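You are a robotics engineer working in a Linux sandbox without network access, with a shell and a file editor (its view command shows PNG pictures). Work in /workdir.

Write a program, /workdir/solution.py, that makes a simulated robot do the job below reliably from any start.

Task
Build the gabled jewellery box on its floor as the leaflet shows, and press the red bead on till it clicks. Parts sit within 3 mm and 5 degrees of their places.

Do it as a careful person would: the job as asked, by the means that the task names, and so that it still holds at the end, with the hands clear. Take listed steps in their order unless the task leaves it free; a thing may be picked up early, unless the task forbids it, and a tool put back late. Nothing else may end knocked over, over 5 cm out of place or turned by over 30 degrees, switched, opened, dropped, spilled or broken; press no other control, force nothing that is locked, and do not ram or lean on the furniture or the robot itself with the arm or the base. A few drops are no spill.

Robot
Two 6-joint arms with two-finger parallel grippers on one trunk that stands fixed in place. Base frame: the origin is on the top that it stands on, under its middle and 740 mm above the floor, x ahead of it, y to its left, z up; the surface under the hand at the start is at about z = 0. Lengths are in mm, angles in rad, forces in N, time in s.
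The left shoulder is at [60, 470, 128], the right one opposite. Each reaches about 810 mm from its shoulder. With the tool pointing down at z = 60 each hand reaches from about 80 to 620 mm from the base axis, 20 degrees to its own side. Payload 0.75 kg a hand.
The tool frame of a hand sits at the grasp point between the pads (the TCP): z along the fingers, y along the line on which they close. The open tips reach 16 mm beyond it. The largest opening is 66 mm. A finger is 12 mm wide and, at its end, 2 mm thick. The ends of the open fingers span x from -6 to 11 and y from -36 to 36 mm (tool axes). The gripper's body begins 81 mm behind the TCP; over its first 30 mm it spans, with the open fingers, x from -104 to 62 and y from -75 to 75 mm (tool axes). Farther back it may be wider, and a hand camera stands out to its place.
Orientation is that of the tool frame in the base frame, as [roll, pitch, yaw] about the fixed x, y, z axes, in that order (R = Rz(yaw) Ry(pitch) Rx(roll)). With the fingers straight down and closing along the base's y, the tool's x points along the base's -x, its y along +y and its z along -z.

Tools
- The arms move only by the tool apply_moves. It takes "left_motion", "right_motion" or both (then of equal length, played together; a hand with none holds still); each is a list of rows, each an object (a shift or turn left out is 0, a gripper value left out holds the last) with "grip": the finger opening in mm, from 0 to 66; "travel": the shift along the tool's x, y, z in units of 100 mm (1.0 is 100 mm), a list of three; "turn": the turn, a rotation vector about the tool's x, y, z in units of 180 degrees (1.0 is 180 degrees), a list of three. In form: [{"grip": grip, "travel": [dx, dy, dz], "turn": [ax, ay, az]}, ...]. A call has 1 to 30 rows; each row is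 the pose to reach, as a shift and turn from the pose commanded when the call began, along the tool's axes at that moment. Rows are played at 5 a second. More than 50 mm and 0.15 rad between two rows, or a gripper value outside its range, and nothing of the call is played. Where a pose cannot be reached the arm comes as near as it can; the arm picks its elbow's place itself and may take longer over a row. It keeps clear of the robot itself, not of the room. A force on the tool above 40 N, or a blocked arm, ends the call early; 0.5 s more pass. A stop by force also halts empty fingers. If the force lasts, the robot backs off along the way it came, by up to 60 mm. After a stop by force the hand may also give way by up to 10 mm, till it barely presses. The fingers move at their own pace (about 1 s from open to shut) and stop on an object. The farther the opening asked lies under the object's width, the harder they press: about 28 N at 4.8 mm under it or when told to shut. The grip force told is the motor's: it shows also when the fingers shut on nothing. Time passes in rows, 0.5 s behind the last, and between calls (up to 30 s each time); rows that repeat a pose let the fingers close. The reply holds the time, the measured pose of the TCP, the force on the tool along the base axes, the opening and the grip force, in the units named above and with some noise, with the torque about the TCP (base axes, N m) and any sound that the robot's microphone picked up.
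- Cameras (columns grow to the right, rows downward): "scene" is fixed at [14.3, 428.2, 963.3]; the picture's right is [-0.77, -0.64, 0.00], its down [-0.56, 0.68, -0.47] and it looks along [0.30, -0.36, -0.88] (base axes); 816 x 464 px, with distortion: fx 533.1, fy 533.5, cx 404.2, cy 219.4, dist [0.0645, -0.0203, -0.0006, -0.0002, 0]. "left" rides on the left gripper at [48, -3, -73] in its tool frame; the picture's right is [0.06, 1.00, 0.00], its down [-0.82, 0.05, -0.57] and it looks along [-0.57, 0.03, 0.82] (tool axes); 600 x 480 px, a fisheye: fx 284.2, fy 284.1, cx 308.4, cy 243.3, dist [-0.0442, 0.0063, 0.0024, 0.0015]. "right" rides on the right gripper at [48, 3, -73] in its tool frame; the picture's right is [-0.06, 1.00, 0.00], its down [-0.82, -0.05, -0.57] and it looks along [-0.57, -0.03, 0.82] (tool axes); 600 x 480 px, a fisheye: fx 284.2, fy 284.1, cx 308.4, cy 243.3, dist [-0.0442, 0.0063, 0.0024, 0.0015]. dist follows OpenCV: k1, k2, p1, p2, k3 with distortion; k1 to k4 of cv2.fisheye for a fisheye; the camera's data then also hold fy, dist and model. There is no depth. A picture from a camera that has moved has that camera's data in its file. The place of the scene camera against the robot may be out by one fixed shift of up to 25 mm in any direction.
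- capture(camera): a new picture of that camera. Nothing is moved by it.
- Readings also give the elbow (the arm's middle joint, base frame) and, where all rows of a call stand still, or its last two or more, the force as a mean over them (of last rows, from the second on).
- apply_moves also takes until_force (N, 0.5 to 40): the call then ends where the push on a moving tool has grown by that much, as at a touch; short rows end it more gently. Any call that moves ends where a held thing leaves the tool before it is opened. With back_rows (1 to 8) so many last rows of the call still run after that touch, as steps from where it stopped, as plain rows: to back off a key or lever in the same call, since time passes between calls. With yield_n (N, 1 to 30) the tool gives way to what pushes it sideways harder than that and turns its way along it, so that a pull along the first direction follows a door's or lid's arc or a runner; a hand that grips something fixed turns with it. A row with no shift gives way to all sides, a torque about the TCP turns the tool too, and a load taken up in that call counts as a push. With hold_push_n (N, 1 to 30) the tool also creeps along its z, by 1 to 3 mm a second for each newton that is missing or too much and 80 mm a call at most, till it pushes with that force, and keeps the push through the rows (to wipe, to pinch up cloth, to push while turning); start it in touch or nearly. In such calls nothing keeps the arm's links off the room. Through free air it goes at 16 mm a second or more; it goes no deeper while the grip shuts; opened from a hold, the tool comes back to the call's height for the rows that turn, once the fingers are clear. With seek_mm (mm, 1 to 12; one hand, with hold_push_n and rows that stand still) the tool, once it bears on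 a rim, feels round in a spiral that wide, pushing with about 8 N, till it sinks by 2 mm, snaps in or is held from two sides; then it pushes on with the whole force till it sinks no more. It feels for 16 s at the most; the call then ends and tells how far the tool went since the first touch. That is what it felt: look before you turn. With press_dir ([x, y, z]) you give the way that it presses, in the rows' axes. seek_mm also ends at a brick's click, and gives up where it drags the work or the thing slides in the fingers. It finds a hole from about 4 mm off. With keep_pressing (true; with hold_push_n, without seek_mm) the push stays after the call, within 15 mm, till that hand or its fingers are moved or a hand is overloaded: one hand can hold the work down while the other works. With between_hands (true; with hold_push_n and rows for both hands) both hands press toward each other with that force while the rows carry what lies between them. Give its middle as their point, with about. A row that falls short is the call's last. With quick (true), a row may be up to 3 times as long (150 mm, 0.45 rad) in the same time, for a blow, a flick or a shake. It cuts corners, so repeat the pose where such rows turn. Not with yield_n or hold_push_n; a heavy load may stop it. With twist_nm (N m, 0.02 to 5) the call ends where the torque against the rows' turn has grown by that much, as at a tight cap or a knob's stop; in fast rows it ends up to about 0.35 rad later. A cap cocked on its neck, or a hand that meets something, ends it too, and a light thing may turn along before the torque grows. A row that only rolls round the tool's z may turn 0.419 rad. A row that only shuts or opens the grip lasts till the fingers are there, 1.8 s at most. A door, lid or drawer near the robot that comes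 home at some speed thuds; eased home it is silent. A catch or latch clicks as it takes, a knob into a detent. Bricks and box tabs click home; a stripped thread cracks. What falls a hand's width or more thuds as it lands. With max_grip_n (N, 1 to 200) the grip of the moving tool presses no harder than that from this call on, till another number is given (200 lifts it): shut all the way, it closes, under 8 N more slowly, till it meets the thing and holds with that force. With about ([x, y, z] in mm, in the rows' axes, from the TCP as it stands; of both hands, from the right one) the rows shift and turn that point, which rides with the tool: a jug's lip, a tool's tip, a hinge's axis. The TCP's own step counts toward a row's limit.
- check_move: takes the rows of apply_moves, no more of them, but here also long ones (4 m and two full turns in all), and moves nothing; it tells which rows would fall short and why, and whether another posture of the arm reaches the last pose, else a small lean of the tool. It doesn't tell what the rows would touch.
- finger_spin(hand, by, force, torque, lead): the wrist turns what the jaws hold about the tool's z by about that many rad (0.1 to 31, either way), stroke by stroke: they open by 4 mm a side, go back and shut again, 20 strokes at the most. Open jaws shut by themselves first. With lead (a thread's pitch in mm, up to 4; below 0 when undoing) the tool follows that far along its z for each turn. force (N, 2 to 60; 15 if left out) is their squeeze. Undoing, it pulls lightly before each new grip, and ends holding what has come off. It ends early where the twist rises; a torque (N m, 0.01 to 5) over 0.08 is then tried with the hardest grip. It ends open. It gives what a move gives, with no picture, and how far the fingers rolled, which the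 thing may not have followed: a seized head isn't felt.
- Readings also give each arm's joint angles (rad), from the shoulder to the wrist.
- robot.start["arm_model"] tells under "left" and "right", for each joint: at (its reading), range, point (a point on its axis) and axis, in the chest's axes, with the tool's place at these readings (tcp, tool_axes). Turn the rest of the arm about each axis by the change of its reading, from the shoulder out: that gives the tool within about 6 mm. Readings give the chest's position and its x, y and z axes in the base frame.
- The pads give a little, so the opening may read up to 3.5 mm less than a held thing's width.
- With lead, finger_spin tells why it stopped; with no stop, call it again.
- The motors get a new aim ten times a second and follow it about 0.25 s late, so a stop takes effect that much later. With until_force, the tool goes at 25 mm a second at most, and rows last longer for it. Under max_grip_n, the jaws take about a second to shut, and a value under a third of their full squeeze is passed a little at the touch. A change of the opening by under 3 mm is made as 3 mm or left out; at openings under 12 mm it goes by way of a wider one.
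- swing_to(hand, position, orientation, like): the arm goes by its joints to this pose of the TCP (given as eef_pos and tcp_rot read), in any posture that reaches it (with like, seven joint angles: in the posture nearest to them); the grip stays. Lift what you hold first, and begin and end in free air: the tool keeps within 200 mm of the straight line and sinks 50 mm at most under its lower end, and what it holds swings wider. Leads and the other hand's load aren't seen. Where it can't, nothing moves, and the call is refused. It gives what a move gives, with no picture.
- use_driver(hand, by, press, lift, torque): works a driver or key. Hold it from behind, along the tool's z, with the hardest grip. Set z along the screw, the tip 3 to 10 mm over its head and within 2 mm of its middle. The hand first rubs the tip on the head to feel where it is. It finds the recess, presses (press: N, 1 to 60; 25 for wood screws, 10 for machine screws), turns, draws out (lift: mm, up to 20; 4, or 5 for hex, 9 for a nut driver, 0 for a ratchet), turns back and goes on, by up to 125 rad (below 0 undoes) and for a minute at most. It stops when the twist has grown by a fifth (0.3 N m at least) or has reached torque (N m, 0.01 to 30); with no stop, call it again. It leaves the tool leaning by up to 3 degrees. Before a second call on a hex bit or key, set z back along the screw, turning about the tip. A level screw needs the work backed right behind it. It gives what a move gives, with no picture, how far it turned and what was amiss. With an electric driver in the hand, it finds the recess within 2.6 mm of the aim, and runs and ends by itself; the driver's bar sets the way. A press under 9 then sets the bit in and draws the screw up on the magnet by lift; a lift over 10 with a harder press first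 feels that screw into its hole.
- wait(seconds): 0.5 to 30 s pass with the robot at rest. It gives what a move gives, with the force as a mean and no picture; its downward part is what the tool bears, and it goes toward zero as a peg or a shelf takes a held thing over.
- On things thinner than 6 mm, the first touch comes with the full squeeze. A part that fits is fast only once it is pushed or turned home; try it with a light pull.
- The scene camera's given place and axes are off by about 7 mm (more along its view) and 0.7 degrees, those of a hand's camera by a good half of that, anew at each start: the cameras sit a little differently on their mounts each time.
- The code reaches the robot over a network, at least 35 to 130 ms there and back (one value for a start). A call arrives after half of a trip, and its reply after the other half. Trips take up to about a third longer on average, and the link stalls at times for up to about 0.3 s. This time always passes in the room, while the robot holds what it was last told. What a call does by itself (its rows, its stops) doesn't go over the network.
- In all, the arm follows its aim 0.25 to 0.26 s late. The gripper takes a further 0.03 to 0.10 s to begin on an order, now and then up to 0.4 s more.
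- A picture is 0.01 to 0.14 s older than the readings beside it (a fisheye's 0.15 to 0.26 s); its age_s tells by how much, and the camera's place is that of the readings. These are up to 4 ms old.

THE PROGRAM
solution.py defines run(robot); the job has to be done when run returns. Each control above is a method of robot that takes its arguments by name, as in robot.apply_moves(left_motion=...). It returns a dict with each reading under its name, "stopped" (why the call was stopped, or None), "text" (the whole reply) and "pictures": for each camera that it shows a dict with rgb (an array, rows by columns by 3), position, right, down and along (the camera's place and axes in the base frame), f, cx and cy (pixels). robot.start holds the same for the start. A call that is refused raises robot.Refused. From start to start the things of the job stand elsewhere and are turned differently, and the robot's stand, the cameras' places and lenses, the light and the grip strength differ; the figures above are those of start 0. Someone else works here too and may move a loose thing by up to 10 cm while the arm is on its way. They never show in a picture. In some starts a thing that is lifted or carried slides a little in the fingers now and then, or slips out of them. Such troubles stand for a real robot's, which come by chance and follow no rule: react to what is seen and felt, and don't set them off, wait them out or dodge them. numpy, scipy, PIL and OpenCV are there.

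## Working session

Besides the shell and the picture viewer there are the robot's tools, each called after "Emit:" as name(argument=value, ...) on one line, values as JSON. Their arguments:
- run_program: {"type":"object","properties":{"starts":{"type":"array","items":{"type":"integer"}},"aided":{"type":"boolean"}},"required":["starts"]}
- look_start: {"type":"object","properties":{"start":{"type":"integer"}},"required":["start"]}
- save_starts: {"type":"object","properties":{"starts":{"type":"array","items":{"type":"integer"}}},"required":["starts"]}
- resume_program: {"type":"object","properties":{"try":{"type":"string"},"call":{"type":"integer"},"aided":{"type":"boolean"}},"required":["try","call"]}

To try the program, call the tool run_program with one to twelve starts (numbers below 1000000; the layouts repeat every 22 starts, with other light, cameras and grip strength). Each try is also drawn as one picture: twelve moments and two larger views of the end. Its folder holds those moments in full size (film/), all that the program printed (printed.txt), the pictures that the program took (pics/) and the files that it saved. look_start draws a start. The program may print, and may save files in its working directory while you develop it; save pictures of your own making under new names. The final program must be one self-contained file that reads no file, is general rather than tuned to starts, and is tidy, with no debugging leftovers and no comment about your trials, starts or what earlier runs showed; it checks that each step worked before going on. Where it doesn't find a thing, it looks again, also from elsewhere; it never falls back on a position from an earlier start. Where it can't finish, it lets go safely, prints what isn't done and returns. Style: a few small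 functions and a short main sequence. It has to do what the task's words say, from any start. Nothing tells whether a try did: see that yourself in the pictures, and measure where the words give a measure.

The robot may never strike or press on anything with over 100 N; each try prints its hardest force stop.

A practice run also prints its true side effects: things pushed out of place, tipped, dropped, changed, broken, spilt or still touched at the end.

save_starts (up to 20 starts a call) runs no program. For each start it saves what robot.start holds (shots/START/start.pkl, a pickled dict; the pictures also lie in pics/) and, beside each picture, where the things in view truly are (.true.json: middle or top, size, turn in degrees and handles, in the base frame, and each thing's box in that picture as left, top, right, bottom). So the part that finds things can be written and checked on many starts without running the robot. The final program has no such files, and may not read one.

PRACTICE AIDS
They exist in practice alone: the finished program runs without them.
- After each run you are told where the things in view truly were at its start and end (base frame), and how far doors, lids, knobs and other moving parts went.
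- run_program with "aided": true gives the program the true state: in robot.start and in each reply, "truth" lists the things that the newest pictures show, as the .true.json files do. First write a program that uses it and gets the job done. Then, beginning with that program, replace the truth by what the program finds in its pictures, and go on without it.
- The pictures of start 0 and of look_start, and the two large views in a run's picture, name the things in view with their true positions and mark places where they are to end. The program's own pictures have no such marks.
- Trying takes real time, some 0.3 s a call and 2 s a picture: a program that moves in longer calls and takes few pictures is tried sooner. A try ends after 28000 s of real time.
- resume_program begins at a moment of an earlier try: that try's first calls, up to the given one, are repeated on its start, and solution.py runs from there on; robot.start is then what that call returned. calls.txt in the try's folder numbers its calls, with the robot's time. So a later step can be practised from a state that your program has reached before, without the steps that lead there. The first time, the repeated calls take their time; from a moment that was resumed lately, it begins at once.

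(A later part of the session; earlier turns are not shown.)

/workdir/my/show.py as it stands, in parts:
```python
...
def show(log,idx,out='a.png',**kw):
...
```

```bash
cd /workdir && cat my/cam0.py my/vis0.py my/kit0.py
```

```text
import numpy as np, cv2, pickle
exec(open('/workdir/my/head1.py').read())
def campose(P):
    R=np.array([P['right'],P['down'],P['along']]).T
    return pose(Rot.from_matrix(R).as_matrix(),P['position'])
def project(P,X):
    r=np.hypot(X[...,0],X[...,1])+1e-9; th=np.arctan2(r,X[...,2]); k=P['dist']; t2=th*th
    s=th*(1+t2*(k[0]+t2*(k[1]+t2*(k[2]+t2*k[3]))))/r
    return np.stack([P['cx']+P['f']*X[...,0]*s,P['cy']+P['fy']*X[...,1]*s],-1)
def ortho(P,C,x0,x1,y0,y1,z,res,grid=10):
    xs=np.arange(x1,x0,-1/res); ys=np.arange(y1,y0,-1/res)
    X=np.stack([*np.meshgrid(xs,ys,indexing='ij'),np.full((len(xs),len(ys)),z)],-1)
    uv=project(P,(X-C[:3,3])@C[:3,:3]).astype(np.float32)
    im=cv2.remap(P['rgb'][:,:,::-1],uv[...,0],uv[...,1],cv2.INTER_CUBIC).copy()
    if grid:
        for x in range(int(np.ceil(x0/grid))*grid,int(x1),grid):
            v=int(round((x1-x)*res)); cv2.line(im,(0,v),(6,v),(0,255,255)); cv2.putText(im,str(x),(8,v+4),0,0.35,(0,255,255))
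        for y in range(int(np.ceil(y0/grid))*grid,int(y1),grid):
            u=int(round((y1-y)*res)); cv2.line(im,(u,0),(u,6),(0,255,255)); cv2.putText(im,str(y),(u-10,18),0,0.35,(0,255,255))
    return im
import numpy as np, cv2, pickle, itertools
from scipy.spatial import ConvexHull
from cam0 import *
MATS=['table','blue','brown','pale','red','dark','felt','pine','edge','finger']
COL=np.array([[170,173,175],[100,125,155],[140,98,72],[215,190,140],[185,72,65],[25,22,22],[85,40,48],[205,180,140],[110,90,70],[35,35,33]],float)
M={m:i for i,m in enumerate(MATS)}
def box(x,y,z):
    x,y,z=[(-a,a) if np.isscalar(a) else a for a in (x,y,z)]
    return np.array(list(itertools.product(x,y,z)),float)
def lathe(*rz,n=16):
    a=np.arange(n)*2*np.pi/n
    return np.vstack([np.c_[r*np.cos(a),r*np.sin(a),np.full(n,z)] for r,z in rz])
class Shape:
    def __init__(s,solids):
        s.verts=np.vstack([v for _,v in solids]); pl=[]; mat=[]; E=[]; s.first=[]; k=0
        for si,(m,v) in enumerate(solids):
            eq=ConvexHull(v).equations; eq=eq[np.unique(eq.round(4)+0.,axis=0,return_index=True)[1]]
            on=np.abs(v@eq[:,:3].T+eq[:,3])<1e-3
            for i,j in itertools.combinations(range(len(v)),2):
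                f=np.flatnonzero(on[i]&on[j])
                if len(f)==2: E.append((k+i,k+j,len(pl)+f[0],len(pl)+f[1]))
            s.first.append(len(pl)); k+=len(v)
            ms=m.split('/')
            mat+=[M[ms[0] if e[2]>0.9 else ms[-1]] for e in eq]; pl+=list(eq)
        s.planes=np.array(pl); s.mat=np.array(mat); s.edges=np.array(E)
        s.solid=np.searchsorted(s.first,np.arange(len(pl)),'right')-1
        s.lo,s.hi=s.verts.min(0),s.verts.max(0)
    def cast(s,o,D):
        depth=np.full(len(D),np.inf); face=np.zeros(len(D),int)
        with np.errstate(divide='ignore',invalid='ignore'):
            a,b=(s.lo-o)/D,(s.hi-o)/D
            near=np.flatnonzero(np.maximum(np.minimum(a,b).max(1),0)<np.maximum(a,b).min(1))
            if len(near):
                den=s.planes[:,:3]@D[near].T; t=-(s.planes[:,:3]@o+s.planes[:,3])[:,None]/den
                ent=np.where(den<0,t,-np.inf)
                t0=np.maximum.reduceat(ent,s.first); t1=np.minimum.reduceat(np.where(den>=0,t,np.inf),s.first)
                t0=np.where((t0<t1)&(t0>0),t0,np.inf); k=t0.argmin(0)
                depth[near]=t0.min(0); face[near]=np.where(s.solid[:,None]==k,ent,-np.inf).argmax(0)
        return depth,face
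class Part:
    def __init__(s,name,shape,T): s.name,s.shape,s.T=name,shape,T
def unproject(P,uv):
    m=(uv-[P['cx'],P['cy']])/[P['f'],P['fy']]; r=np.linalg.norm(m,axis=-1)+1e-9; th=r.copy(); k=P['dist']
    for _ in range(6):
        t2=th*th; th=r/(1+t2*(k[0]+t2*(k[1]+t2*(k[2]+t2*k[3]))))
    return np.concatenate([m*(np.sin(th)/r)[...,None],np.cos(th)[...,None]],-1)
def cast(parts,C,D):
    D=D@C[:3,:3].T; o=C[:3,3]
    depth=np.where(D[:,2]<-0.01,o[2]/np.maximum(-D[:,2],0.01),5000.); mat=np.zeros(len(D),int); who=np.full(len(D),-1); N=np.tile([0,0,1.],(len(D),1))
    for i,p in enumerate(parts):
        R=p.T[:3,:3]; d,f=p.shape.cast((o-p.T[:3,3])@R,D@R); h=d<depth
        depth[h]=d[h]; mat[h]=p.shape.mat[f[h]]; who[h]=i; N[h]=p.shape.planes[f[h],:3]@R.T
    return depth,mat,who,N
def feat(rgb):
    l=np.log(np.asarray(rgb,np.float32)+10)
    return np.stack([l[...,0]-l[...,2],2*l[...,1]-l[...,0]-l[...,2],0.3*l.mean(-1)],-1)
def samples(P,C,mask,parts,which,gap=5):
    out=[]
    for i in which:
        p=parts[i]; sh=p.shape; T=inv(C)@p.T; o=inv(T)[:3,3]
        front=sh.planes[:,:3]@o+sh.planes[:,3]>0; E=sh.edges; fa,fb=front[E[:,2]],front[E[:,3]]
        sharp=(sh.planes[E[:,2],:3]*sh.planes[E[:,3],:3]).sum(1)<0.8
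        ids=np.flatnonzero((fa^fb)|(fa&fb&sharp)); A,B=sh.verts[E[ids,0]],sh.verts[E[ids,1]]
        a,b=A-o,B-o; ang=np.arctan2(np.linalg.norm(np.cross(a,b),axis=1),(a*b).sum(1))
        n=np.clip((ang*P['f']/gap).round(),1,80).astype(int); e=np.repeat(np.arange(len(ids)),n)
        fr=(np.arange(len(e))-np.repeat(np.cumsum(n)-n,n)+0.5)/n[e]
        X=A[e]+fr[:,None]*(B-A)[e]; Xc=X@T[:3,:3].T+T[:3,3]
        uv=project(P,Xc); t=project(P,Xc+1e-3*(B-A)[e]@T[:3,:3].T)-uv; t/=np.linalg.norm(t,axis=1)[:,None]+1e-12
        u=np.clip(uv.round().astype(int),0,[mask.shape[1]-1,mask.shape[0]-1]); ok=mask[u[:,1],u[:,0]]&(Xc[:,2]>0)
        out.append(dict(part=np.full(len(e),i)[ok],edge=ids[e][ok],fr=fr[ok],X=X[ok],uv=uv[ok],n=np.c_[-t[:,1],t[:,0]][ok],dist=np.linalg.norm(Xc,axis=1)[ok]))
    S={k:np.concatenate([o[k] for o in out]) for k in out[0]}
    n=len(S['uv']); uv=np.vstack([S['uv']+k*S['n'] for k in (-0.05,0.05,-2,2)])
    depth,mat,who,N=[a.reshape(4,n,*a.shape[1:]) for a in cast(parts,C,unproject(P,uv))]
    F=feat(COL[mat]*(0.45+0.55*np.clip(N[...,2:],0,1)))
    d=F[1]-F[0]; size=np.linalg.norm(d,axis=1)
    ok=(np.abs(depth[:2].min(0)-S['dist'])<1.0)&(size>0.12)&(np.abs(F[0]-F[2]).sum(1)<0.05)&(np.abs(F[1]-F[3]).sum(1)<0.05)&(mat!=M['finger']).all(0)
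    S.update(fa=F[0],fb=F[1],ma=mat[0],mb=mat[1])
    return {k:v[ok] for k,v in S.items()}
def match(P,S,R):
    W=3; t=np.arange(-R-W,R+W+0.01,0.5); n=S['n']; tan=np.c_[n[:,1],-n[:,0]]
    img=P['rgb'].astype(np.float32); prof=0
    for k in (-2,0,2):
        uv=((S['uv']+k*tan)[:,None]+t[:,None]*n[:,None]).astype(np.float32)
        prof=prof+cv2.remap(img,uv[...,0],uv[...,1],cv2.INTER_LINEAR)/3
    cs=np.concatenate([np.zeros_like(prof[:,:1]),np.cumsum(prof,1)],1); w=2*W; c=np.arange(w,len(t)-w)
    A=(cs[:,c-1]-cs[:,c-w])/(w-1); B=(cs[:,c+w+1]-cs[:,c+2])/(w-1)
    FA,FB=feat(A),feat(B); d=S['fb']-S['fa']; size=np.linalg.norm(d,axis=1)
    step=((FB-FA)*d[:,None]).sum(2)/size[:,None]**2
    off=lambda F,f: (((F-f[:,None])*[1,1,0.7])**2).sum(2)
    fit=np.exp(-(off(FA,S['fa'])+off(FB,S['fb']))/(2*0.35**2))
    sc=np.clip(step,0,1.5)*fit*np.exp(-0.3*(t[c]/R)**2)
    k=sc.argmax(1); r=np.arange(len(k))
    dc=(B-A)[r,k]; g=(prof[:,2:]-prof[:,:-2]); g=np.clip((g*dc[:,None]).sum(2),0,None)**2
    loc=t[c][k]
    for _ in range(3):
        wt=g*np.exp(-0.5*((t[1:-1]-loc[:,None])/1.3)**2)+1e-9; loc=(wt*t[1:-1]).sum(1)/wt.sum(1)
    S['hit']=S['uv']+loc[:,None]*n; S['score']=sc[r,k]; S['w']=np.clip((sc[r,k]-0.1)/0.3,0,1)
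    return S
def step6(x): return pose(expR(x[3:]),x[:3])
def fitcam(P,C,mask,parts,which,Rs=(12,8,5,3,3),sig=(10,0.1)):
    C0=C.copy()
    for R in Rs:
        S=match(P,samples(P,C,mask,parts,which),R)
        Ts=np.array([p.T for p in parts])[S['part']]; Xw=np.einsum('nij,nj->ni',Ts[:,:3,:3],S['X'])+Ts[:,:3,3]
        for it in range(6):
            X=(Xw-C[:3,3])@C[:3,:3]; uv=project(P,X); r=((uv-S['hit'])*S['n']).sum(1)
            G=np.stack([((project(P,X+0.01*e)-uv)*S['n']).sum(1)/0.01 for e in np.eye(3)],1)
            Jm=-np.c_[G,np.cross(X,G)]; s=max(0.6,R/2*0.75**it); w=S['w']/(1+(r/s)**2)**2
            D=inv(C0)@C; L=np.repeat(1/np.array(sig)**2,3)*4
            x=-np.linalg.solve(Jm.T@(w[:,None]*Jm)+np.diag(L),Jm.T@(w*r)+L*np.r_[D[:3,3],logR(D[:3,:3])])
            C=C@step6(x)
    S['r']=r
    return C,S
def overlay(P,C,parts,S=None,scale=2,mask=None,gamma=0.8):
    im=cv2.resize((255*(P['rgb'][:,:,::-1]/255.)**gamma).astype(np.uint8),None,fx=scale,fy=scale,interpolation=cv2.INTER_CUBIC)
    for p in parts:
        sh=p.shape; T=inv(C)@p.T; A,B=sh.verts[sh.edges[:,0]],sh.verts[sh.edges[:,1]]
        n=np.clip(np.linalg.norm(B-A,axis=1)/0.8,2,300).astype(int); e=np.repeat(np.arange(len(n)),n); fr=(np.arange(len(e))-np.repeat(np.cumsum(n)-n,n)+0.5)/n[e]
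        X=(A[e]+fr[:,None]*(B-A)[e])@T[:3,:3].T+T[:3,3]; X=X[X[:,2]>0]
        uv=project(P,X); ok=(uv>0).all(1)&(uv<[599,479]).all(1); X=X[ok]; uv=uv[ok]; d=np.linalg.norm(X,axis=1)
        if not len(X): continue
        vis=cast(parts,C,X/d[:,None])[0]>d-0.3
        u=((uv[vis]+0.5)*scale-0.5).round().astype(int); im[u[:,1],u[:,0]]=(0,255,0)
    if S is not None:
        for h,w in zip(S['hit'],S['w']):
            if w>0.3: cv2.circle(im,tuple(((h+0.5)*scale-0.5).round().astype(int).tolist()),1,(255,0,255),-1)
    return im
from vis0 import *
D=dict(bx0=170,bx1=465,by0=-470,by1=350,cx=340,cy=-72,fx=57,fy=95,fz=26,hx=40.5,hy=79.5,hs=4,cl_in=0.5,cl_w=8,cl_h=20,cl_ly=66,cl_lx=40,
 sock=9,sock_h=21,post_z=22,post_h=75,post_w=8,gr_w=3.2,gr_d=4,dow_r=3.2,
 hold_w=8,hold_h=20,hold_l=60,hold_s=28,hold_g=20,
 fr_t=8,lip_h=13,lip_w=4,lip_r=14,lip_y=5,rib_w=8,rib_l=61,rib_h=24,slot_x=16,slot_y0=61,slot_y1=68,blk_x=13,blk_y1=74,blk_h=16,fh_s=4,
 pa_t=4,do_w=10,do_a=-21,do_b=21,do_c=0,do_h=25,
 g_tab=8,g_sh=3,g_w=43.5,g_top=52,g_ten=2.5,
 in_h=24,in_t=3,in_d=2.5,in_dl=67,be_h=12,be_w=8.5,be_hy=64.5,be_hs=3.3,pin_r=2.5,g_t=2.5)
def solids(D):
    globals().update(D); S={}
    q=list(itertools.product((-1,1),(-1,1))); c=np.array([cx,cy,0])
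    b=[('blue/edge',box((bx0,bx1),(by0,by1),(0,12))),('brown',box(fx,fy,(12,fz))+c)]
    b+=[('dark',box(hs,hs,(fz-1,fz+0.02))+c+[i*hx,j*hy,0]) for i,j in q]
    for i in (-1,1):
        b+=[('pine',box((i*(fx+cl_in),i*(fx+cl_in+cl_w)),cl_ly,(12,cl_h))+c),('pine',box(cl_lx,(i*(fy+cl_in),i*(fy+cl_in+cl_w)),(12,cl_h))+c)]
    b+=[('pine',box(sock,sock,(12,sock_h))+[x,312,0]) for x in (260,318,376,434)]
    b+=[('pine',box(hold_w,l,(12,hold_h))+[x,y,0]) for x,y,l in [(206,-275,hold_l),(264,-275,hold_l),(206,-422,hold_s),(264,-422,hold_s),(334,-422,hold_g),(409,-422,hold_g)]]
    S['board']=b
    w=post_w; z=(0,post_h); g=w-gr_d
    S['post']=[('brown',v) for v in [box((-g,w),(-w,g),z),box((-w,-g),(-w,-gr_w),z),box((gr_w,w),(g,w),z),box((-w,-gr_w),(gr_w,w),z)]]+[('pale',lathe((dow_r,post_h),(dow_r,107-post_z-1.5),(dow_r-1,107-post_z)))]
    S['long']=[('pale',box(2.5,75,(0,75)))]; S['short']=[('pale',box(2.5,36,(0,75)))]
    f=[('brown',box(57,95,(0,fr_t))),('pale',box(rib_w,rib_l,(fr_t,rib_h)))]
    f+=[('dark',box(fh_s,fh_s,(fr_t-1,fr_t+0.02))+[i*hx,j*hy,0]) for i,j in q]
    for i in (-1,1):
        f+=[('brown',box((i*57,i*(57-lip_w)),95,(fr_t,lip_h))),('dark',box(slot_x,(i*slot_y0,i*slot_y1),(fr_t-1,fr_t+0.02))),('pale',box(blk_x,(i*slot_y1,i*blk_y1),(fr_t,blk_h)))]
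    f+=[('brown',box((i*(57-lip_w),i*(57-lip_r)),(j*95,j*(95-lip_y)),(fr_t,lip_h))) for i,j in q]
    S['frame']=f
    S['panel']=[('red',box(31,88,(0,pa_t))),('pale',np.array([[x,y,z] for y in (-do_w,do_w) for x,z in [(do_a,pa_t),(do_b,pa_t),(do_c,do_h)]]))]
    S['gable']=[('pale',np.array([[x,y,z] for x in (-g_t,g_t) for y,z in [(-g_w,g_tab),(g_w,g_tab),(-g_w,g_tab+g_sh),(g_w,g_tab+g_sh),(0,g_top)]])),('pale',box(g_t,g_ten,(g_top-5,65)))]
    S['insert']=[('pale',box((i*37,i*(37-in_t)),70.5,(0,in_h))) for i in (-1,1)]+[('pale',box(37-in_t,(i*70.5,i*(70.5-in_t)),(0,in_h))) for i in (-1,1)]+[('felt',box(36,70,(0,3))),('brown',box(in_d,in_dl,(0,52)))]
    S['beam']=[('brown',box(be_w,88,(0,be_h))),('pale',lathe((pin_r,be_h),(pin_r,20),(pin_r-0.7,21)))]+[('dark',box(be_hs,be_hs,(be_h-1,be_h+0.02))+[0,i*be_hy,0]) for i in (-1,1)]
    return S
def layout(D,SH):
    at=lambda n,x,y,z,a=0: Part(n,SH[n],pose(rot('z',a),(x,y,z)))
    return [at('board',0,0,0)]+[at('post',x,312,D['post_z']) for x in (260,318,376,434)]+[at('long',x,-275,12) for x in (206,264)]+[at('short',x,-422,12) for x in (206,264)]+[at('gable',x,-422,12) for x in (334,409)]+[at('frame',412,170,12),at('insert',416,-275,12),at('panel',303,170,12),at('panel',215,170,12),at('beam',140,-35,0,76-90)]
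def masks(log):
    out={}
    for side in ('left','right'):
        g=np.percentile([l['pic']['rgb'].max(2) for l in log if l['side']==side],85,axis=0)
        m=(g>95).astype(np.uint8); m[:2]=0;m[-2:]=0;m[:,:2]=0;m[:,-2:]=0; m[250:,:160]=0; m[250:,450:]=0
        out[side]=cv2.erode(m,np.ones((11,11)))>0
    return out
```

```bash
cd /workdir && cat my/ba0.py my/cal0.py my/mont.py my/show.py
```

```text
from kit0 import *
import kit0, time
log=pickle.load(open('../runs/005_start13/log.pkl','rb')); mk=masks(log)
D.update(bx1=472,by0=-486,by1=352,bx0=170)
def world(D):
    sol=solids(D); V={k:np.vstack([v for _,v in s]) for k,s in sol.items()}
    ps=layout(D,{k:None for k in sol})
    return [V[p.name]@p.T[:3,:3].T+p.T[:3,3] for p in ps]
keys=list(D); D0=dict(D)
Cs=[campose(l['pic']) for l in log]
for rnd,R in enumerate((8,6,4,3,3,3)):
    SH={k:Shape(v) for k,v in solids(D).items()}; parts=layout(D,SH)
    W=world(D); off=np.cumsum([0]+[len(w) for w in W]); W=np.vstack(W)
    dW=np.stack([(np.vstack(world({**D,k:D[k]+0.01}))-W)/0.01 for k in keys],-1); solids(D)
    H=np.eye(len(keys))*0.3; g=0.3*np.array([D[k]-D0[k] for k in keys])*0.2; st=[]
    for i,l in enumerate(log):
        P=l['pic']; which=[j for j,p in enumerate(parts) if not(p.name=='panel' and i>17)]
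        Cs[i],S=fitcam(P,Cs[i],mk[l['side']],parts,which,Rs=(30,20,12,8,5) if rnd==0 else (R,))
        if rnd==0: Cs[i],S=fitcam(P,Cs[i],mk[l['side']],parts,which,Rs=(R,))
        C=Cs[i]; E=np.array([parts[p].shape.edges[e,:2]+off[p] for p,e in zip(S['part'],S['edge'])]); fr=S['fr'][:,None]
        Xw=W[E[:,0]]*(1-fr)+W[E[:,1]]*fr; dX=dW[E[:,0]]*(1-fr[...,None])+dW[E[:,1]]*fr[...,None]
        X=(Xw-C[:3,3])@C[:3,:3]; uv=project(P,X); r=((uv-S['hit'])*S['n']).sum(1)
        G=np.stack([((project(P,X+0.01*e)-uv)*S['n']).sum(1)/0.01 for e in np.eye(3)],1)
        Jc=-np.c_[G,np.cross(X,G)]; Jd=np.einsum('ni,nik->nk',G@C[:3,:3].T,dX)
        w=S['w']/(1+(r/(R/3))**2)**2
        Hcc=Jc.T@(w[:,None]*Jc); Hcd=Jc.T@(w[:,None]*Jd); K=np.linalg.solve(Hcc,Hcd)
        H+=Jd.T@(w[:,None]*Jd)-Hcd.T@K; g+=Jd.T@(w*r)-K.T@(Jc.T@(w*r))
        st.append(((np.abs(r)<0.7)&(S['w']>0.3)).mean())
    x=-np.linalg.solve(H,g)
    for k,v in zip(keys,x): D[k]=round(D[k]+v,2)
    print(rnd,np.mean(st).round(3),np.min(st).round(2),flush=True)
sd=np.sqrt(np.diag(inv(H)))
print(', '.join(f'{k}={D[k]}'+('?' if s>0.2 else '') for k,s in zip(keys,sd)))
print(np.round(st,2))
pickle.dump((D,Cs),open('ba0.pkl','wb'))
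from kit0 import *
from scipy.optimize import least_squares
log=pickle.load(open('../runs/005_start13/log.pkl','rb')); D,Cs=pickle.load(open('ba0.pkl','rb'))
st=pickle.load(open('../shots/13/start.pkl','rb'))
np.set_printoptions(precision=2,suppress=True,linewidth=160)
for side in ('left','right'):
    k=Kin(st,side); idx=[i for i,l in enumerate(log) if l['side']==side]
    X0=inv(log[idx[0]]['T'])@campose(log[idx[0]]['pic']); print(X0[:3])
    Q=[k.ik(log[i]['T'],log[i]['q']) for i in idx]
    print('ik-q',np.abs(np.array(Q)-[log[i]['q'] for i in idx]).max(0)*1000)
    def grav(q):
        T,Jm=k.fk(q,True); 
        # torque features: hand mass at 90 behind tcp, forearm, upper arm
        ax=Jm[3:].T; out=[]
        hand=T[:3,3]-110*T[:3,2]; wr=T[:3,3]-199.7*T[:3,2]
        tz=lambda P:(Jm[:3].T+np.cross(ax,P-T[:3,3]))[:,2]
        th=tz(hand); tw=tz(wr); tw[3:]=0
        sh=np.array([60,470 if side=='left' else -470,128]); 
        el=np.zeros(6); el[1]=th[1]-th[2]
        return -(th*1.0+tw*0.5+el*1.0)/500
    G=np.array([grav(q) for q in Q]); E=np.array([log[i]['q']-log[i]['qc'] for i in idx])
    def res(x,mode):
        out=[]
        for i,q,g,e in zip(idx,Q,G,E):
            dq=x[:6]+(x[12:18]*g if mode>0 else 0)+(x[18:24]*np.tanh(e/0.002) if mode>1 else 0)
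            B=step6(np.r_[x[24:27],x[27:30]]) if mode>2 else np.eye(4)
            C=B@k.fk(q+dq)@X0@step6(x[6:12]); d=inv(C)@Cs[i]
            out.append(np.r_[d[:3,3],150*logR(d[:3,:3])])
        return np.r_[np.ravel(out),x[:6]*3,x[6:9]/10,x[9:12]*20,x[12:24]*3,x[24:27]/10,x[27:]*10]
    for mode in range(4):
        r=least_squares(res,np.zeros(30),args=(mode,)); e=r.fun[:6*len(idx)].reshape(-1,6); x=r.x
        print(side,mode,'rms',np.sqrt((e**2).mean(0)),'off',np.degrees(x[:6]),'cam',x[6:9],np.degrees(x[9:12]),'flex',np.degrees(x[12:18]),'lash',np.degrees(x[18:24]),x[24:27],np.degrees(x[27:]))
import sys,cv2,numpy as np
def mont(files,out,cols=2,scale=1.4,crop=None,flip=True,gamma=1.0):
    ims=[]
    for f in files:
        im=cv2.imread(f) if isinstance(f,str) else f
        if crop: im=im[crop[1]:crop[3],crop[0]:crop[2]]
        if flip: im=im[::-1,::-1]
        if gamma!=1: im=(255*(im/255.)**gamma).astype(np.uint8)
        im=cv2.resize(np.ascontiguousarray(im),None,fx=scale,fy=scale,interpolation=cv2.INTER_CUBIC)
        if isinstance(f,str): cv2.putText(im,f.split('/')[-1][:-4],(5,18),0,0.55,(0,255,255),1)
        ims.append(im)
    while len(ims)%cols: ims.append(np.zeros_like(ims[0]))
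    cv2.imwrite(out,np.vstack([np.hstack(ims[i:i+cols]) for i in range(0,len(ims),cols)]))
import pickle,cv2,numpy as np
from mont import mont
def show(log,idx,out='a.png',**kw):
    ims=[]
    for i in idx:
        im=log[i]['pic']['rgb'][::-1,::-1,::-1].copy()
        crop=kw.get('crop')
        if crop: im=im[crop[1]:crop[3],crop[0]:crop[2]].copy()
        cv2.putText(im,f"{i} {log[i]['tag']}",(3,14),0,0.45,(0,255,255),1); ims.append(im)
    kw.pop('crop',None)
    mont(ims,out,flip=False,**kw)
```

View /workdir/start0/pics/000_scene.png

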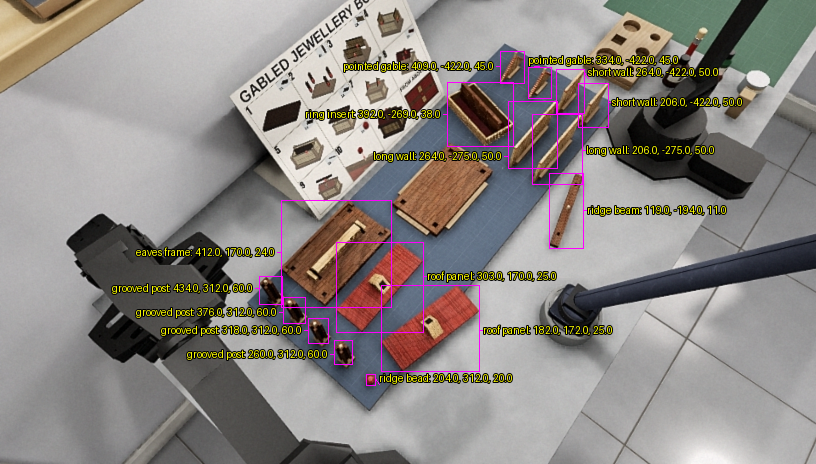

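```bash
cd /workdir && ls start0/pics shots/0 shots/0/pics runs/011_start13 runs/002_start1 runs/002_start1/*; cat shots/0/pics/*scene.true.json | python3 -c "
import json,sys
d=json.load(sys.stdin)
print(type(d), list(d.keys()) if isinstance(d,dict) else len(d))
for t in (d['things'] if isinstance(d,dict) and 'things' in d else d): print(t)
"; cat my/ba0.pkl | python3 -c "
import pickle,sys
D,Cs=pickle.load(sys.stdin.buffer); print({k:float(v) for k,v in D.items()})"
```

```text
runs/002_start1:
pics

runs/002_start1/pics:
000_left.json
000_left.png
000_right.json
000_right.png
000_scene.json
000_scene.png

runs/011_start13:
calls.txt
film
film.png
log.pkl
pics
printed.txt
solution.py

shots/0:
pics
start.pkl

shots/0/pics:
000_left.json
000_left.png
000_left.true.json
000_right.json
000_right.png
000_right.true.json
000_scene.json
000_scene.png
000_scene.true.json

start0/pics:
000_left.json
000_left.png
000_right.json
000_right.png
000_scene.json
000_scene.png
<class 'dict'> ['time_s', 'things']
{'name': 'grooved post', 'centre': [434.0, 312.0, 60.0], 'size': [16.0, 16.0, 94.0], 'yaw': -90.0, 'tilt': 0, 'foot_top_z': [13.0, 107.0], 'box': [259, 276, 282, 304]}
{'name': 'grooved post', 'centre': [376.0, 312.0, 60.0], 'size': [16.0, 16.0, 94.0], 'yaw': -90.0, 'tilt': 0, 'foot_top_z': [13.0, 107.0], 'box': [283, 297, 305, 323]}
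{'name': 'grooved post', 'centre': [318.0, 312.0, 60.0], 'size': [16.0, 16.0, 94.0], 'yaw': -90.0, 'tilt': 0, 'foot_top_z': [13.0, 107.0], 'box': [308, 318, 328, 343]}
{'name': 'grooved post', 'centre': [260.0, 312.0, 60.0], 'size': [16.0, 16.0, 94.0], 'yaw': -90.0, 'tilt': 0, 'foot_top_z': [13.0, 107.0], 'box': [334, 340, 352, 364]}
{'name': 'long wall', 'centre': [264.0, -275.0, 50.0], 'size': [150.0, 5.0, 75.0], 'yaw': -90.0, 'tilt': 0, 'foot_top_z': [12.0, 87.0], 'box': [508, 101, 557, 168]}
{'name': 'short wall', 'centre': [264.0, -422.0, 50.0], 'size': [72.0, 5.0, 75.0], 'yaw': -90.0, 'tilt': 0, 'foot_top_z': [12.0, 87.0], 'box': [556, 69, 584, 113]}
{'name': 'long wall', 'centre': [206.0, -275.0, 50.0], 'size': [150.0, 5.0, 75.0], 'yaw': -90.0, 'tilt': 0, 'foot_top_z': [12.0, 87.0], 'box': [532, 114, 582, 184]}
{'name': 'short wall', 'centre': [206.0, -422.0, 50.0], 'size': [72.0, 5.0, 75.0], 'yaw': -90.0, 'tilt': 0, 'foot_top_z': [12.0, 87.0], 'box': [578, 83, 608, 127]}
{'name': 'ring insert', 'centre': [392.0, -269.0, 38.0], 'size': [141.0, 74.0, 52.0], 'yaw': -17.0, 'tilt': 0, 'foot_top_z': [12.0, 64.0], 'box': [447, 82, 513, 146]}
{'name': 'eaves frame', 'centre': [412.0, 170.0, 24.0], 'size': [190.0, 114.0, 24.0], 'yaw': -90.0, 'tilt': 0, 'foot_top_z': [12.0, 36.0], 'box': [281, 200, 391, 307]}
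{'name': 'pointed gable', 'centre': [334.0, -422.0, 45.0], 'size': [87.0, 5.0, 65.0], 'yaw': -90.0, 'tilt': 0, 'foot_top_z': [12.0, 77.0], 'box': [528, 67, 551, 98]}
{'name': 'pointed gable', 'centre': [409.0, -422.0, 45.0], 'size': [87.0, 5.0, 65.0], 'yaw': -90.0, 'tilt': 0, 'foot_top_z': [12.0, 77.0], 'box': [500, 51, 524, 83]}
{'name': 'roof panel', 'centre': [303.0, 170.0, 25.0], 'size': [176.0, 62.0, 25.0], 'yaw': -90.0, 'tilt': 0, 'foot_top_z': [12.0, 37.0], 'box': [336, 242, 423, 332]}
{'name': 'roof panel', 'centre': [182.0, 172.0, 25.0], 'size': [176.0, 62.0, 25.0], 'yaw': 77.0, 'tilt': 0, 'foot_top_z': [12.0, 37.0], 'box': [381, 285, 479, 371]}
{'name': 'ridge beam', 'centre': [119.0, -194.0, 11.0], 'size': [176.0, 17.0, 21.0], 'yaw': 105.0, 'tilt': 0, 'foot_top_z': [0.0, 21.0], 'box': [549, 173, 583, 248]}
{'name': 'ridge bead', 'centre': [204.0, 312.0, 20.0], 'size': [16.0, 16.0, 16.0], 'yaw': -90.0, 'tilt': 0, 'foot_top_z': [12.0, 28.0], 'box': [366, 374, 375, 385]}
{'bx0': 174.24, 'bx1': 473.57, 'by0': -489.83, 'by1': 349.86, 'cx': 339.0, 'cy': -70.03, 'fx': 55.85, 'fy': 94.88, 'fz': 27.76, 'hx': 40.96, 'hy': 80.03, 'hs': 4.98, 'cl_in': 0.53, 'cl_w': 8.96, 'cl_h': 19.69, 'cl_ly': 66.66, 'cl_lx': 39.36, 'sock': 11.01, 'sock_h': 23.12, 'post_z': 23.56, 'post_h': 75.93, 'post_w': 7.89, 'gr_w': 3.25, 'gr_d': 4.0, 'dow_r': 2.91, 'hold_w': 8.85, 'hold_h': 23.23, 'hold_l': 59.92, 'hold_s': 28.22, 'hold_g': 21.4, 'fr_t': 7.75, 'lip_h': 14.52, 'lip_w': 5.31, 'lip_r': 14.91, 'lip_y': 5.83, 'rib_w': 8.01, 'rib_l': 58.95, 'rib_h': 23.67, 'slot_x': 15.81, 'slot_y0': 58.81, 'slot_y1': 65.13, 'blk_x': 12.01, 'blk_y1': 71.06, 'blk_h': 16.67, 'fh_s': 3.98, 'pa_t': 5.28, 'do_w': 11.04, 'do_a': -16.98, 'do_b': 22.52, 'do_c': 2.91, 'do_h': 25.18, 'g_tab': 7.6, 'g_sh': 3.65, 'g_w':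 43.67, 'g_top': 55.07, 'g_ten': 1.72, 'in_h': 25.73, 'in_t': 3.76, 'in_d': 3.51, 'in_dl': 66.75, 'be_h': 10.53, 'be_w': 8.49, 'be_hy': 62.91, 'be_hs': 2.78, 'pin_r': 2.54, 'g_t': 2.71}
```

```bash
cd /workdir && ls runs/003_start0/pics runs/004_start0/pics | head -80; python3 -c "
import pickle
log=pickle.load(open('runs/005_start13/log.pkl','rb'))
for i,l in enumerate(log): print(i,l['tag'],l['side'],l['T'][:3,3].round())
"
```

```text
runs/003_start0/pics:
000_left.json
000_left.png
000_right.json
000_right.png
000_scene.json
000_scene.png
002_left.json
002_left.png
004_left.json
004_left.png
007_left.json
007_left.png
009_left.json
009_left.png
011_left.json
011_left.png
013_left.json
013_left.png
016_left.json
016_left.png
018_left.json
018_left.png
020_left.json
020_left.png
022_left.json
022_left.png
025_left.json
025_left.png
027_left.json
027_left.png
029_left.json
029_left.png
031_left.json
031_left.png
034_right.json
034_right.png
036_right.json
036_right.png
038_right.json
038_right.png
040_right.json
040_right.png
043_right.json
043_right.png
045_right.json
045_right.png

runs/004_start0/pics:
000_left.json
000_left.png
000_right.json
000_right.png
000_scene.json
000_scene.png
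0 post left [468. 312. 125.]
1 post left [416. 313. 124.]
2 post left [359. 313. 127.]
3 post left [302. 313. 130.]
4 post left [262. 313. 131.]
5 post left [213. 312.  70.]
6 post left [289. 350.  88.]
7 post left [393. 348.  84.]
8 post left [230. 361.  49.]
9 post left [289. 281.  90.]
10 post left [394. 281.  83.]
11 frame left [440. 172. 105.]
12 frame left [435. 125.  60.]
13 frame left [438. 220.  55.]
14 frame left [379. 172.  58.]
15 frame left [406. 222.  71.]
16 frame left [409. 146.  70.]
17 panel left [304. 174.  62.]
18 panel left [257. 170.  58.]
19 panel left [298. 174.  63.]
20 panel left [260. 171.  60.]
21 bead left [113. 125.  40.]
22 floor left [347.  34.  51.]
23 home left [301. 296. 214.]
24 floor right [390. -52. 110.]
25 floor right [350. -52. 112.]
26 floor right [350. -23. 120.]
27 floor right [345. -97.  48.]
28 floor right [300. -54.  45.]
29 beam right [141. -41.  63.]
30 beam right [167. -41.  63.]
31 insert right [ 438. -274.  117.]
32 insert right [ 378. -277.  101.]
33 insert right [ 411. -300.  103.]
34 gable right [ 308. -424.  109.]
35 gable right [ 374. -422.   99.]
36 gable right [ 364. -448.   94.]
37 wall right [ 239. -422.  125.]
38 wall right [ 240. -277.  125.]
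39 wall right [ 238. -328.  124.]
```

```bash
cd /workdir/my && python3 -c "
import pickle
from show import show
log=pickle.load(open('../runs/005_start13/log.pkl','rb'))
show(log,[24,27,14,33],scale=1.4)
"
```

```text
(no output)
```

View /workdir/my/a.png

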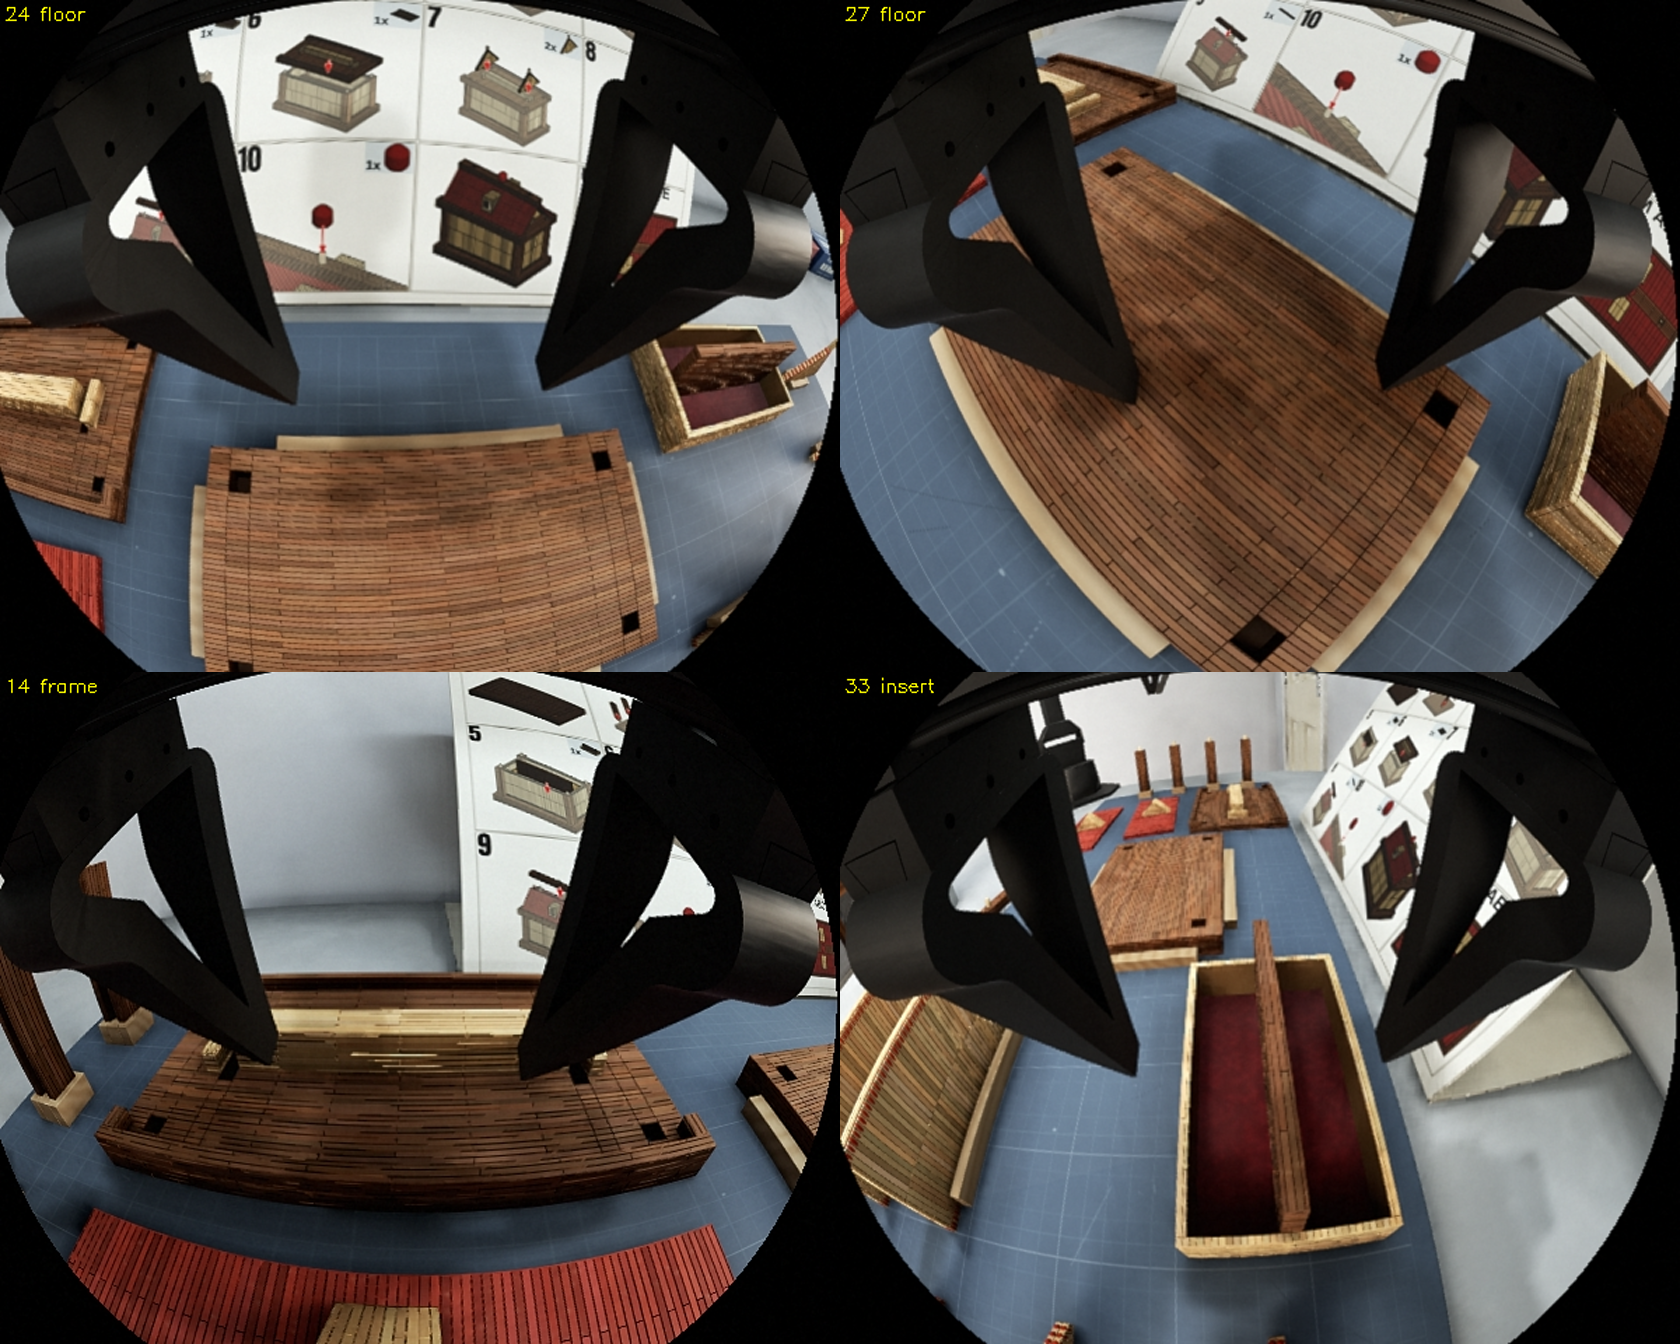

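```bash
cd /workdir && sed -n '/^def run/,$p' runs/011_start13/solution.py; cat my/e4.py; head -12 runs/011_start13/calls.txt | cut -c1-200; grep -n swing runs/005_start13/calls.txt | head -5 | cut -c1-160; sed -n 1,12p runs/005_start13/calls.txt | cut -c1-100
```

```text
def run(robot):
    L, Rr = Arm(robot, 'left'), Arm(robot, 'right')
    log = []
    L.swing(pose(down(), [300, 300, 220])); Rr.swing(pose(down(), [300, -400, 220]))
    def rec(a, tag): log.append((a.side, tag, a.qc.copy(), a.q.copy(), a.F.copy(), a.r['t'], a.T[:3, 3] - a.cmd[:3, 3], np.delete(a.r[a.side + '_joint angles'], 2) * a.kin.sign))
    a = L; P = pose(down(-90, 45), [380, -100, 150])
    for tag, f in [('roll', lambda i: P @ pose(rot('z', 0.1 * i))), ('pitch', lambda i: P @ pose(rot('y', 0.1 * i))), ('x', lambda i: pose(p=[0.5 * i, 0, 0]) @ P), ('z', lambda i: pose(p=[0, 0, -0.7 * i]) @ P)]:
        a.go(f(-25), f(0), f(0), f(0))
        for i in range(28): a.play([f(i)]); rec(a, tag)
    pickle.dump(log, open('log.pkl', 'wb'))
import pickle,numpy as np,glob,itertools
np.set_printoptions(suppress=True,linewidth=220)
log=pickle.load(open(sorted(glob.glob('runs/*/log.pkl'))[-1],'rb'))
for tag,g in itertools.groupby(log,lambda l:l[1]):
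    g=list(g); d=np.array([l[6] for l in g]); q=np.array([l[7] for l in g]); qc=np.array([l[2] for l in g])
    print(tag,'cmd mrad',((qc[-1]-qc[0])*1000).round()); print(((q-q[0])*1000).round().astype(int).T); print((d*10).round().astype(int).T)
1 1.1 s swing_to
2 3.5 s swing_to
3 7.2 s apply_moves
4 8.0 s apply_moves
5 8.8 s apply_moves
6 9.6 s apply_moves
7 10.3 s apply_moves
8 11.1 s apply_moves
9 11.9 s apply_moves
10 12.7 s apply_moves
11 13.4 s apply_moves
12 14.3 s apply_moves
1:1 1.1 s swing_to
2:2 3.3 s swing_to
1 1.1 s swing_to
2 3.3 s swing_to
3 5.3 s apply_moves
4 5.4 s capture
5 6.6 s apply_moves
6 6.6 s capture
7 7.8 s apply_moves
8 7.9 s capture
9 9.1 s apply_moves
10 9.1 s capture
11 10.3 s apply_moves
12 10.4 s capture
```

```bash
cd /workdir && python3 my/e4.py
```

```text
roll cmd mrad [ 0.  0.  0.  0.  0. 47.]
[[  0   0   0  -2  -2  -2  -2  -2  -2  -2  -2  -2  -2  -2  -2  -2  -2  -2  -2  -2  -2  -2  -2  -2  -2  -2  -2  -2]
 [  0   0   0   3   5   5   5   7   8   8   8   8   8   8   8   8   8   8   8  10  10  10  10  10  10  10  10  10]
 [  0  -2  -2 -10 -14 -14 -14 -21 -21 -21 -21 -21 -21 -21 -23 -23 -23 -23 -23 -23 -23 -24 -24 -24 -24 -24 -24 -24]
 [  0   0   0   0   2   2   2   2   2   2   2   2   2   2   2   2   2   2   2   2   2   2   0  -3  -7  -7  -7  -7]
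 [  0   2   2   7  11  11  11  16  14  14  14  14  14  16  16  16  16  18  18  18  18  18  18  16  13  11  11  11]
 [  0   0   0   0   0   0   0   2   7  13  13  13  21  21  21  21  21  27  27  27  27  27  37  41  42  42  53  53]]
[[   3    2    2    4    1    1    1    1    4    4    4    4    4    0    0    0    0   -3   -3   -3   -4   -4   -5   -3    0   -1   -2   -2]
 [  51   50   46   40   40   39   38   34   31   30   30   30   29   31   30   29   29   30   29   29   27   27   25   19   14   15   14   14]
 [-162 -158 -158 -150 -145 -144 -143 -144 -142 -142 -142 -143 -143 -146 -145 -145 -145 -146 -146 -146 -146 -146 -145 -136 -132 -134 -134 -135]]
pitch cmd mrad [ -8.  23. -64.  65.  62. -62.]
[[  0   0   0   0   0   0   0   0   0   0   0   0   0   0  -1  -1  -1  -1  -1  -1  -1  -1  -1  -1  -1  -1  -1  -1]
 [  0   0   0   0   2   2   2   2   2   2   2   7   7   9   9   9   9   9   9   9  11  11  11  12  16  16  16  16]
 [  0  -2  -2  -2  -2  -4  -9 -11 -11 -11 -11 -32 -33 -33 -35 -35 -35 -35 -35 -42 -42 -42 -44 -49 -58 -58 -58 -60]
 [  0   0   0   0   0   0  12  14  14  21  21  30  30  30  30  30  30  33  33  42  42  42  42  49  59  59  59  59]
 [  0   0   0   0   0   0  10  10  10  10  12  28  30  30  30  30  28  31  35  44  44  44  44  50  57  57  57  59]
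 [  0   0   0   0   0   0 -16 -16 -16 -18 -18 -32 -32 -32 -32 -32 -32 -37 -37 -44 -44 -44 -44 -52 -59 -59 -59 -59]]
[[ -11  -11  -10  -12  -11  -11   -8   -7   -7    1   -2    4    5    5    5    5    4    3    0    3    3    3    3    7   12   12   11   11]
 [  31   30   29   30   30   29   41   40   39   44   45   35   34   33   32   31   31   35   38   46   45   44   43   46   49   47   46   45]
 [-187 -185 -184 -184 -182 -181 -175 -175 -174 -175 -175 -151 -151 -150 -149 -150 -151 -155 -156 -153 -152 -151 -150 -151 -152 -152 -151 -150]]
x cmd mrad [ 20.  39. -70.   2.  37.  -1.]
[[  0   0   1   1   3   5   5   6   6   6   8   8   8   8  10  10  12  12  12  13  15  15  15  17  17  17  19  19]
 [  0   0   0   0   0   0   0   0   2   2   6   6   6   7   9  13  13  13  13  16  16  18  18  21  21  25  27  27]
 [  0   0  -3  -3  -7 -16 -17 -19 -23 -24 -31 -31 -31 -37 -40 -44 -44 -44 -45 -52 -52 -56 -56 -59 -61 -65 -72 -72]
 [  0   0  -2  -2  -2  -2  -2  -2  -2  -2  -2  -2  -2  -2  -2  -2  -2  -2  -2  -2  -2  -2   0   0   0   0   0   0]
 [  0   0   1   1   5   8  10  10  14  14  17  17  17  19  22  22  22  22  22  26  28  28  31  31  31  33  36  36]
 [  0   0   2   2   2   2   2   2   2   2   2   2   2   2   2   2   2   2   2   2   2   2   2   2   2   2   2   2]]
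[[ -43  -47  -43  -47  -42  -43  -41  -45  -40  -42  -47  -51  -55  -49  -47  -44  -46  -50  -54  -50  -46  -44  -50  -47  -51  -48  -49  -53]
 [  18   18   21   21   23   16   17   17   16   17    9    9    9   10    8    8    8    8    7    7   13   12   13    9    9   12    7    7]
 [-240 -238 -229 -226 -216 -188 -176 -175 -165 -158 -153 -152 -152 -153 -149 -155 -154 -153 -152 -145 -146 -150 -148 -155 -154 -159 -154 -153]]
z cmd mrad [  0.  11.  44. -26. -45.  40.]
[[  0   0   0   0   0   0   0   0   0   0   0   0   0   0   0   0   0   0   0   0   0   0   0   0   0   0   0   0]
 [  0   0   0  -1  -1  -1  -1  -1  -1  -3  -3  -3  -3  -3  -3  -3  -3  -3  -3  -3  -3  -3  -3  -5  -5  -5  -5  -5]
 [  0   2   7   7   7   9  18  19  19  21  21  21  25  28  32  32  32  32  33  33  33  37  39  40  44  44  44  47]
 [  0   0  -4  -4  -4  -6  -6  -7  -9  -9  -9  -9 -13 -14 -16 -16 -16 -18 -18 -18 -20 -21 -23 -23 -25 -25 -27 -28]
 [  0  -2  -3  -3  -5  -7 -10 -12 -14 -16 -16 -17 -19 -23 -26 -26 -26 -28 -30 -30 -31 -35 -37 -38 -40 -40 -42 -43]
 [  0   1   5   5   7   8  10  14  14  14  15  15  21  22  24  26  26  28  29  29  31  31  35  35  36  38  40  45]]
[[  16   16   12   11   11   11    4    2    4    4    4    4    1    3    0   -1   -1    0    1    0    4    6    5    3    1    0    1    0]
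 [  14   12   14   14   13   12   22   22   21   20   20   18   20   21   21   20   21   18   17   17   15   15   16   17   17   17   14   17]
 [-246 -237 -248 -241 -232 -227 -245 -243 -236 -227 -220 -212 -212 -216 -217 -210 -203 -193 -186 -179 -171 -173 -171 -171 -171 -165 -157 -158]]
```

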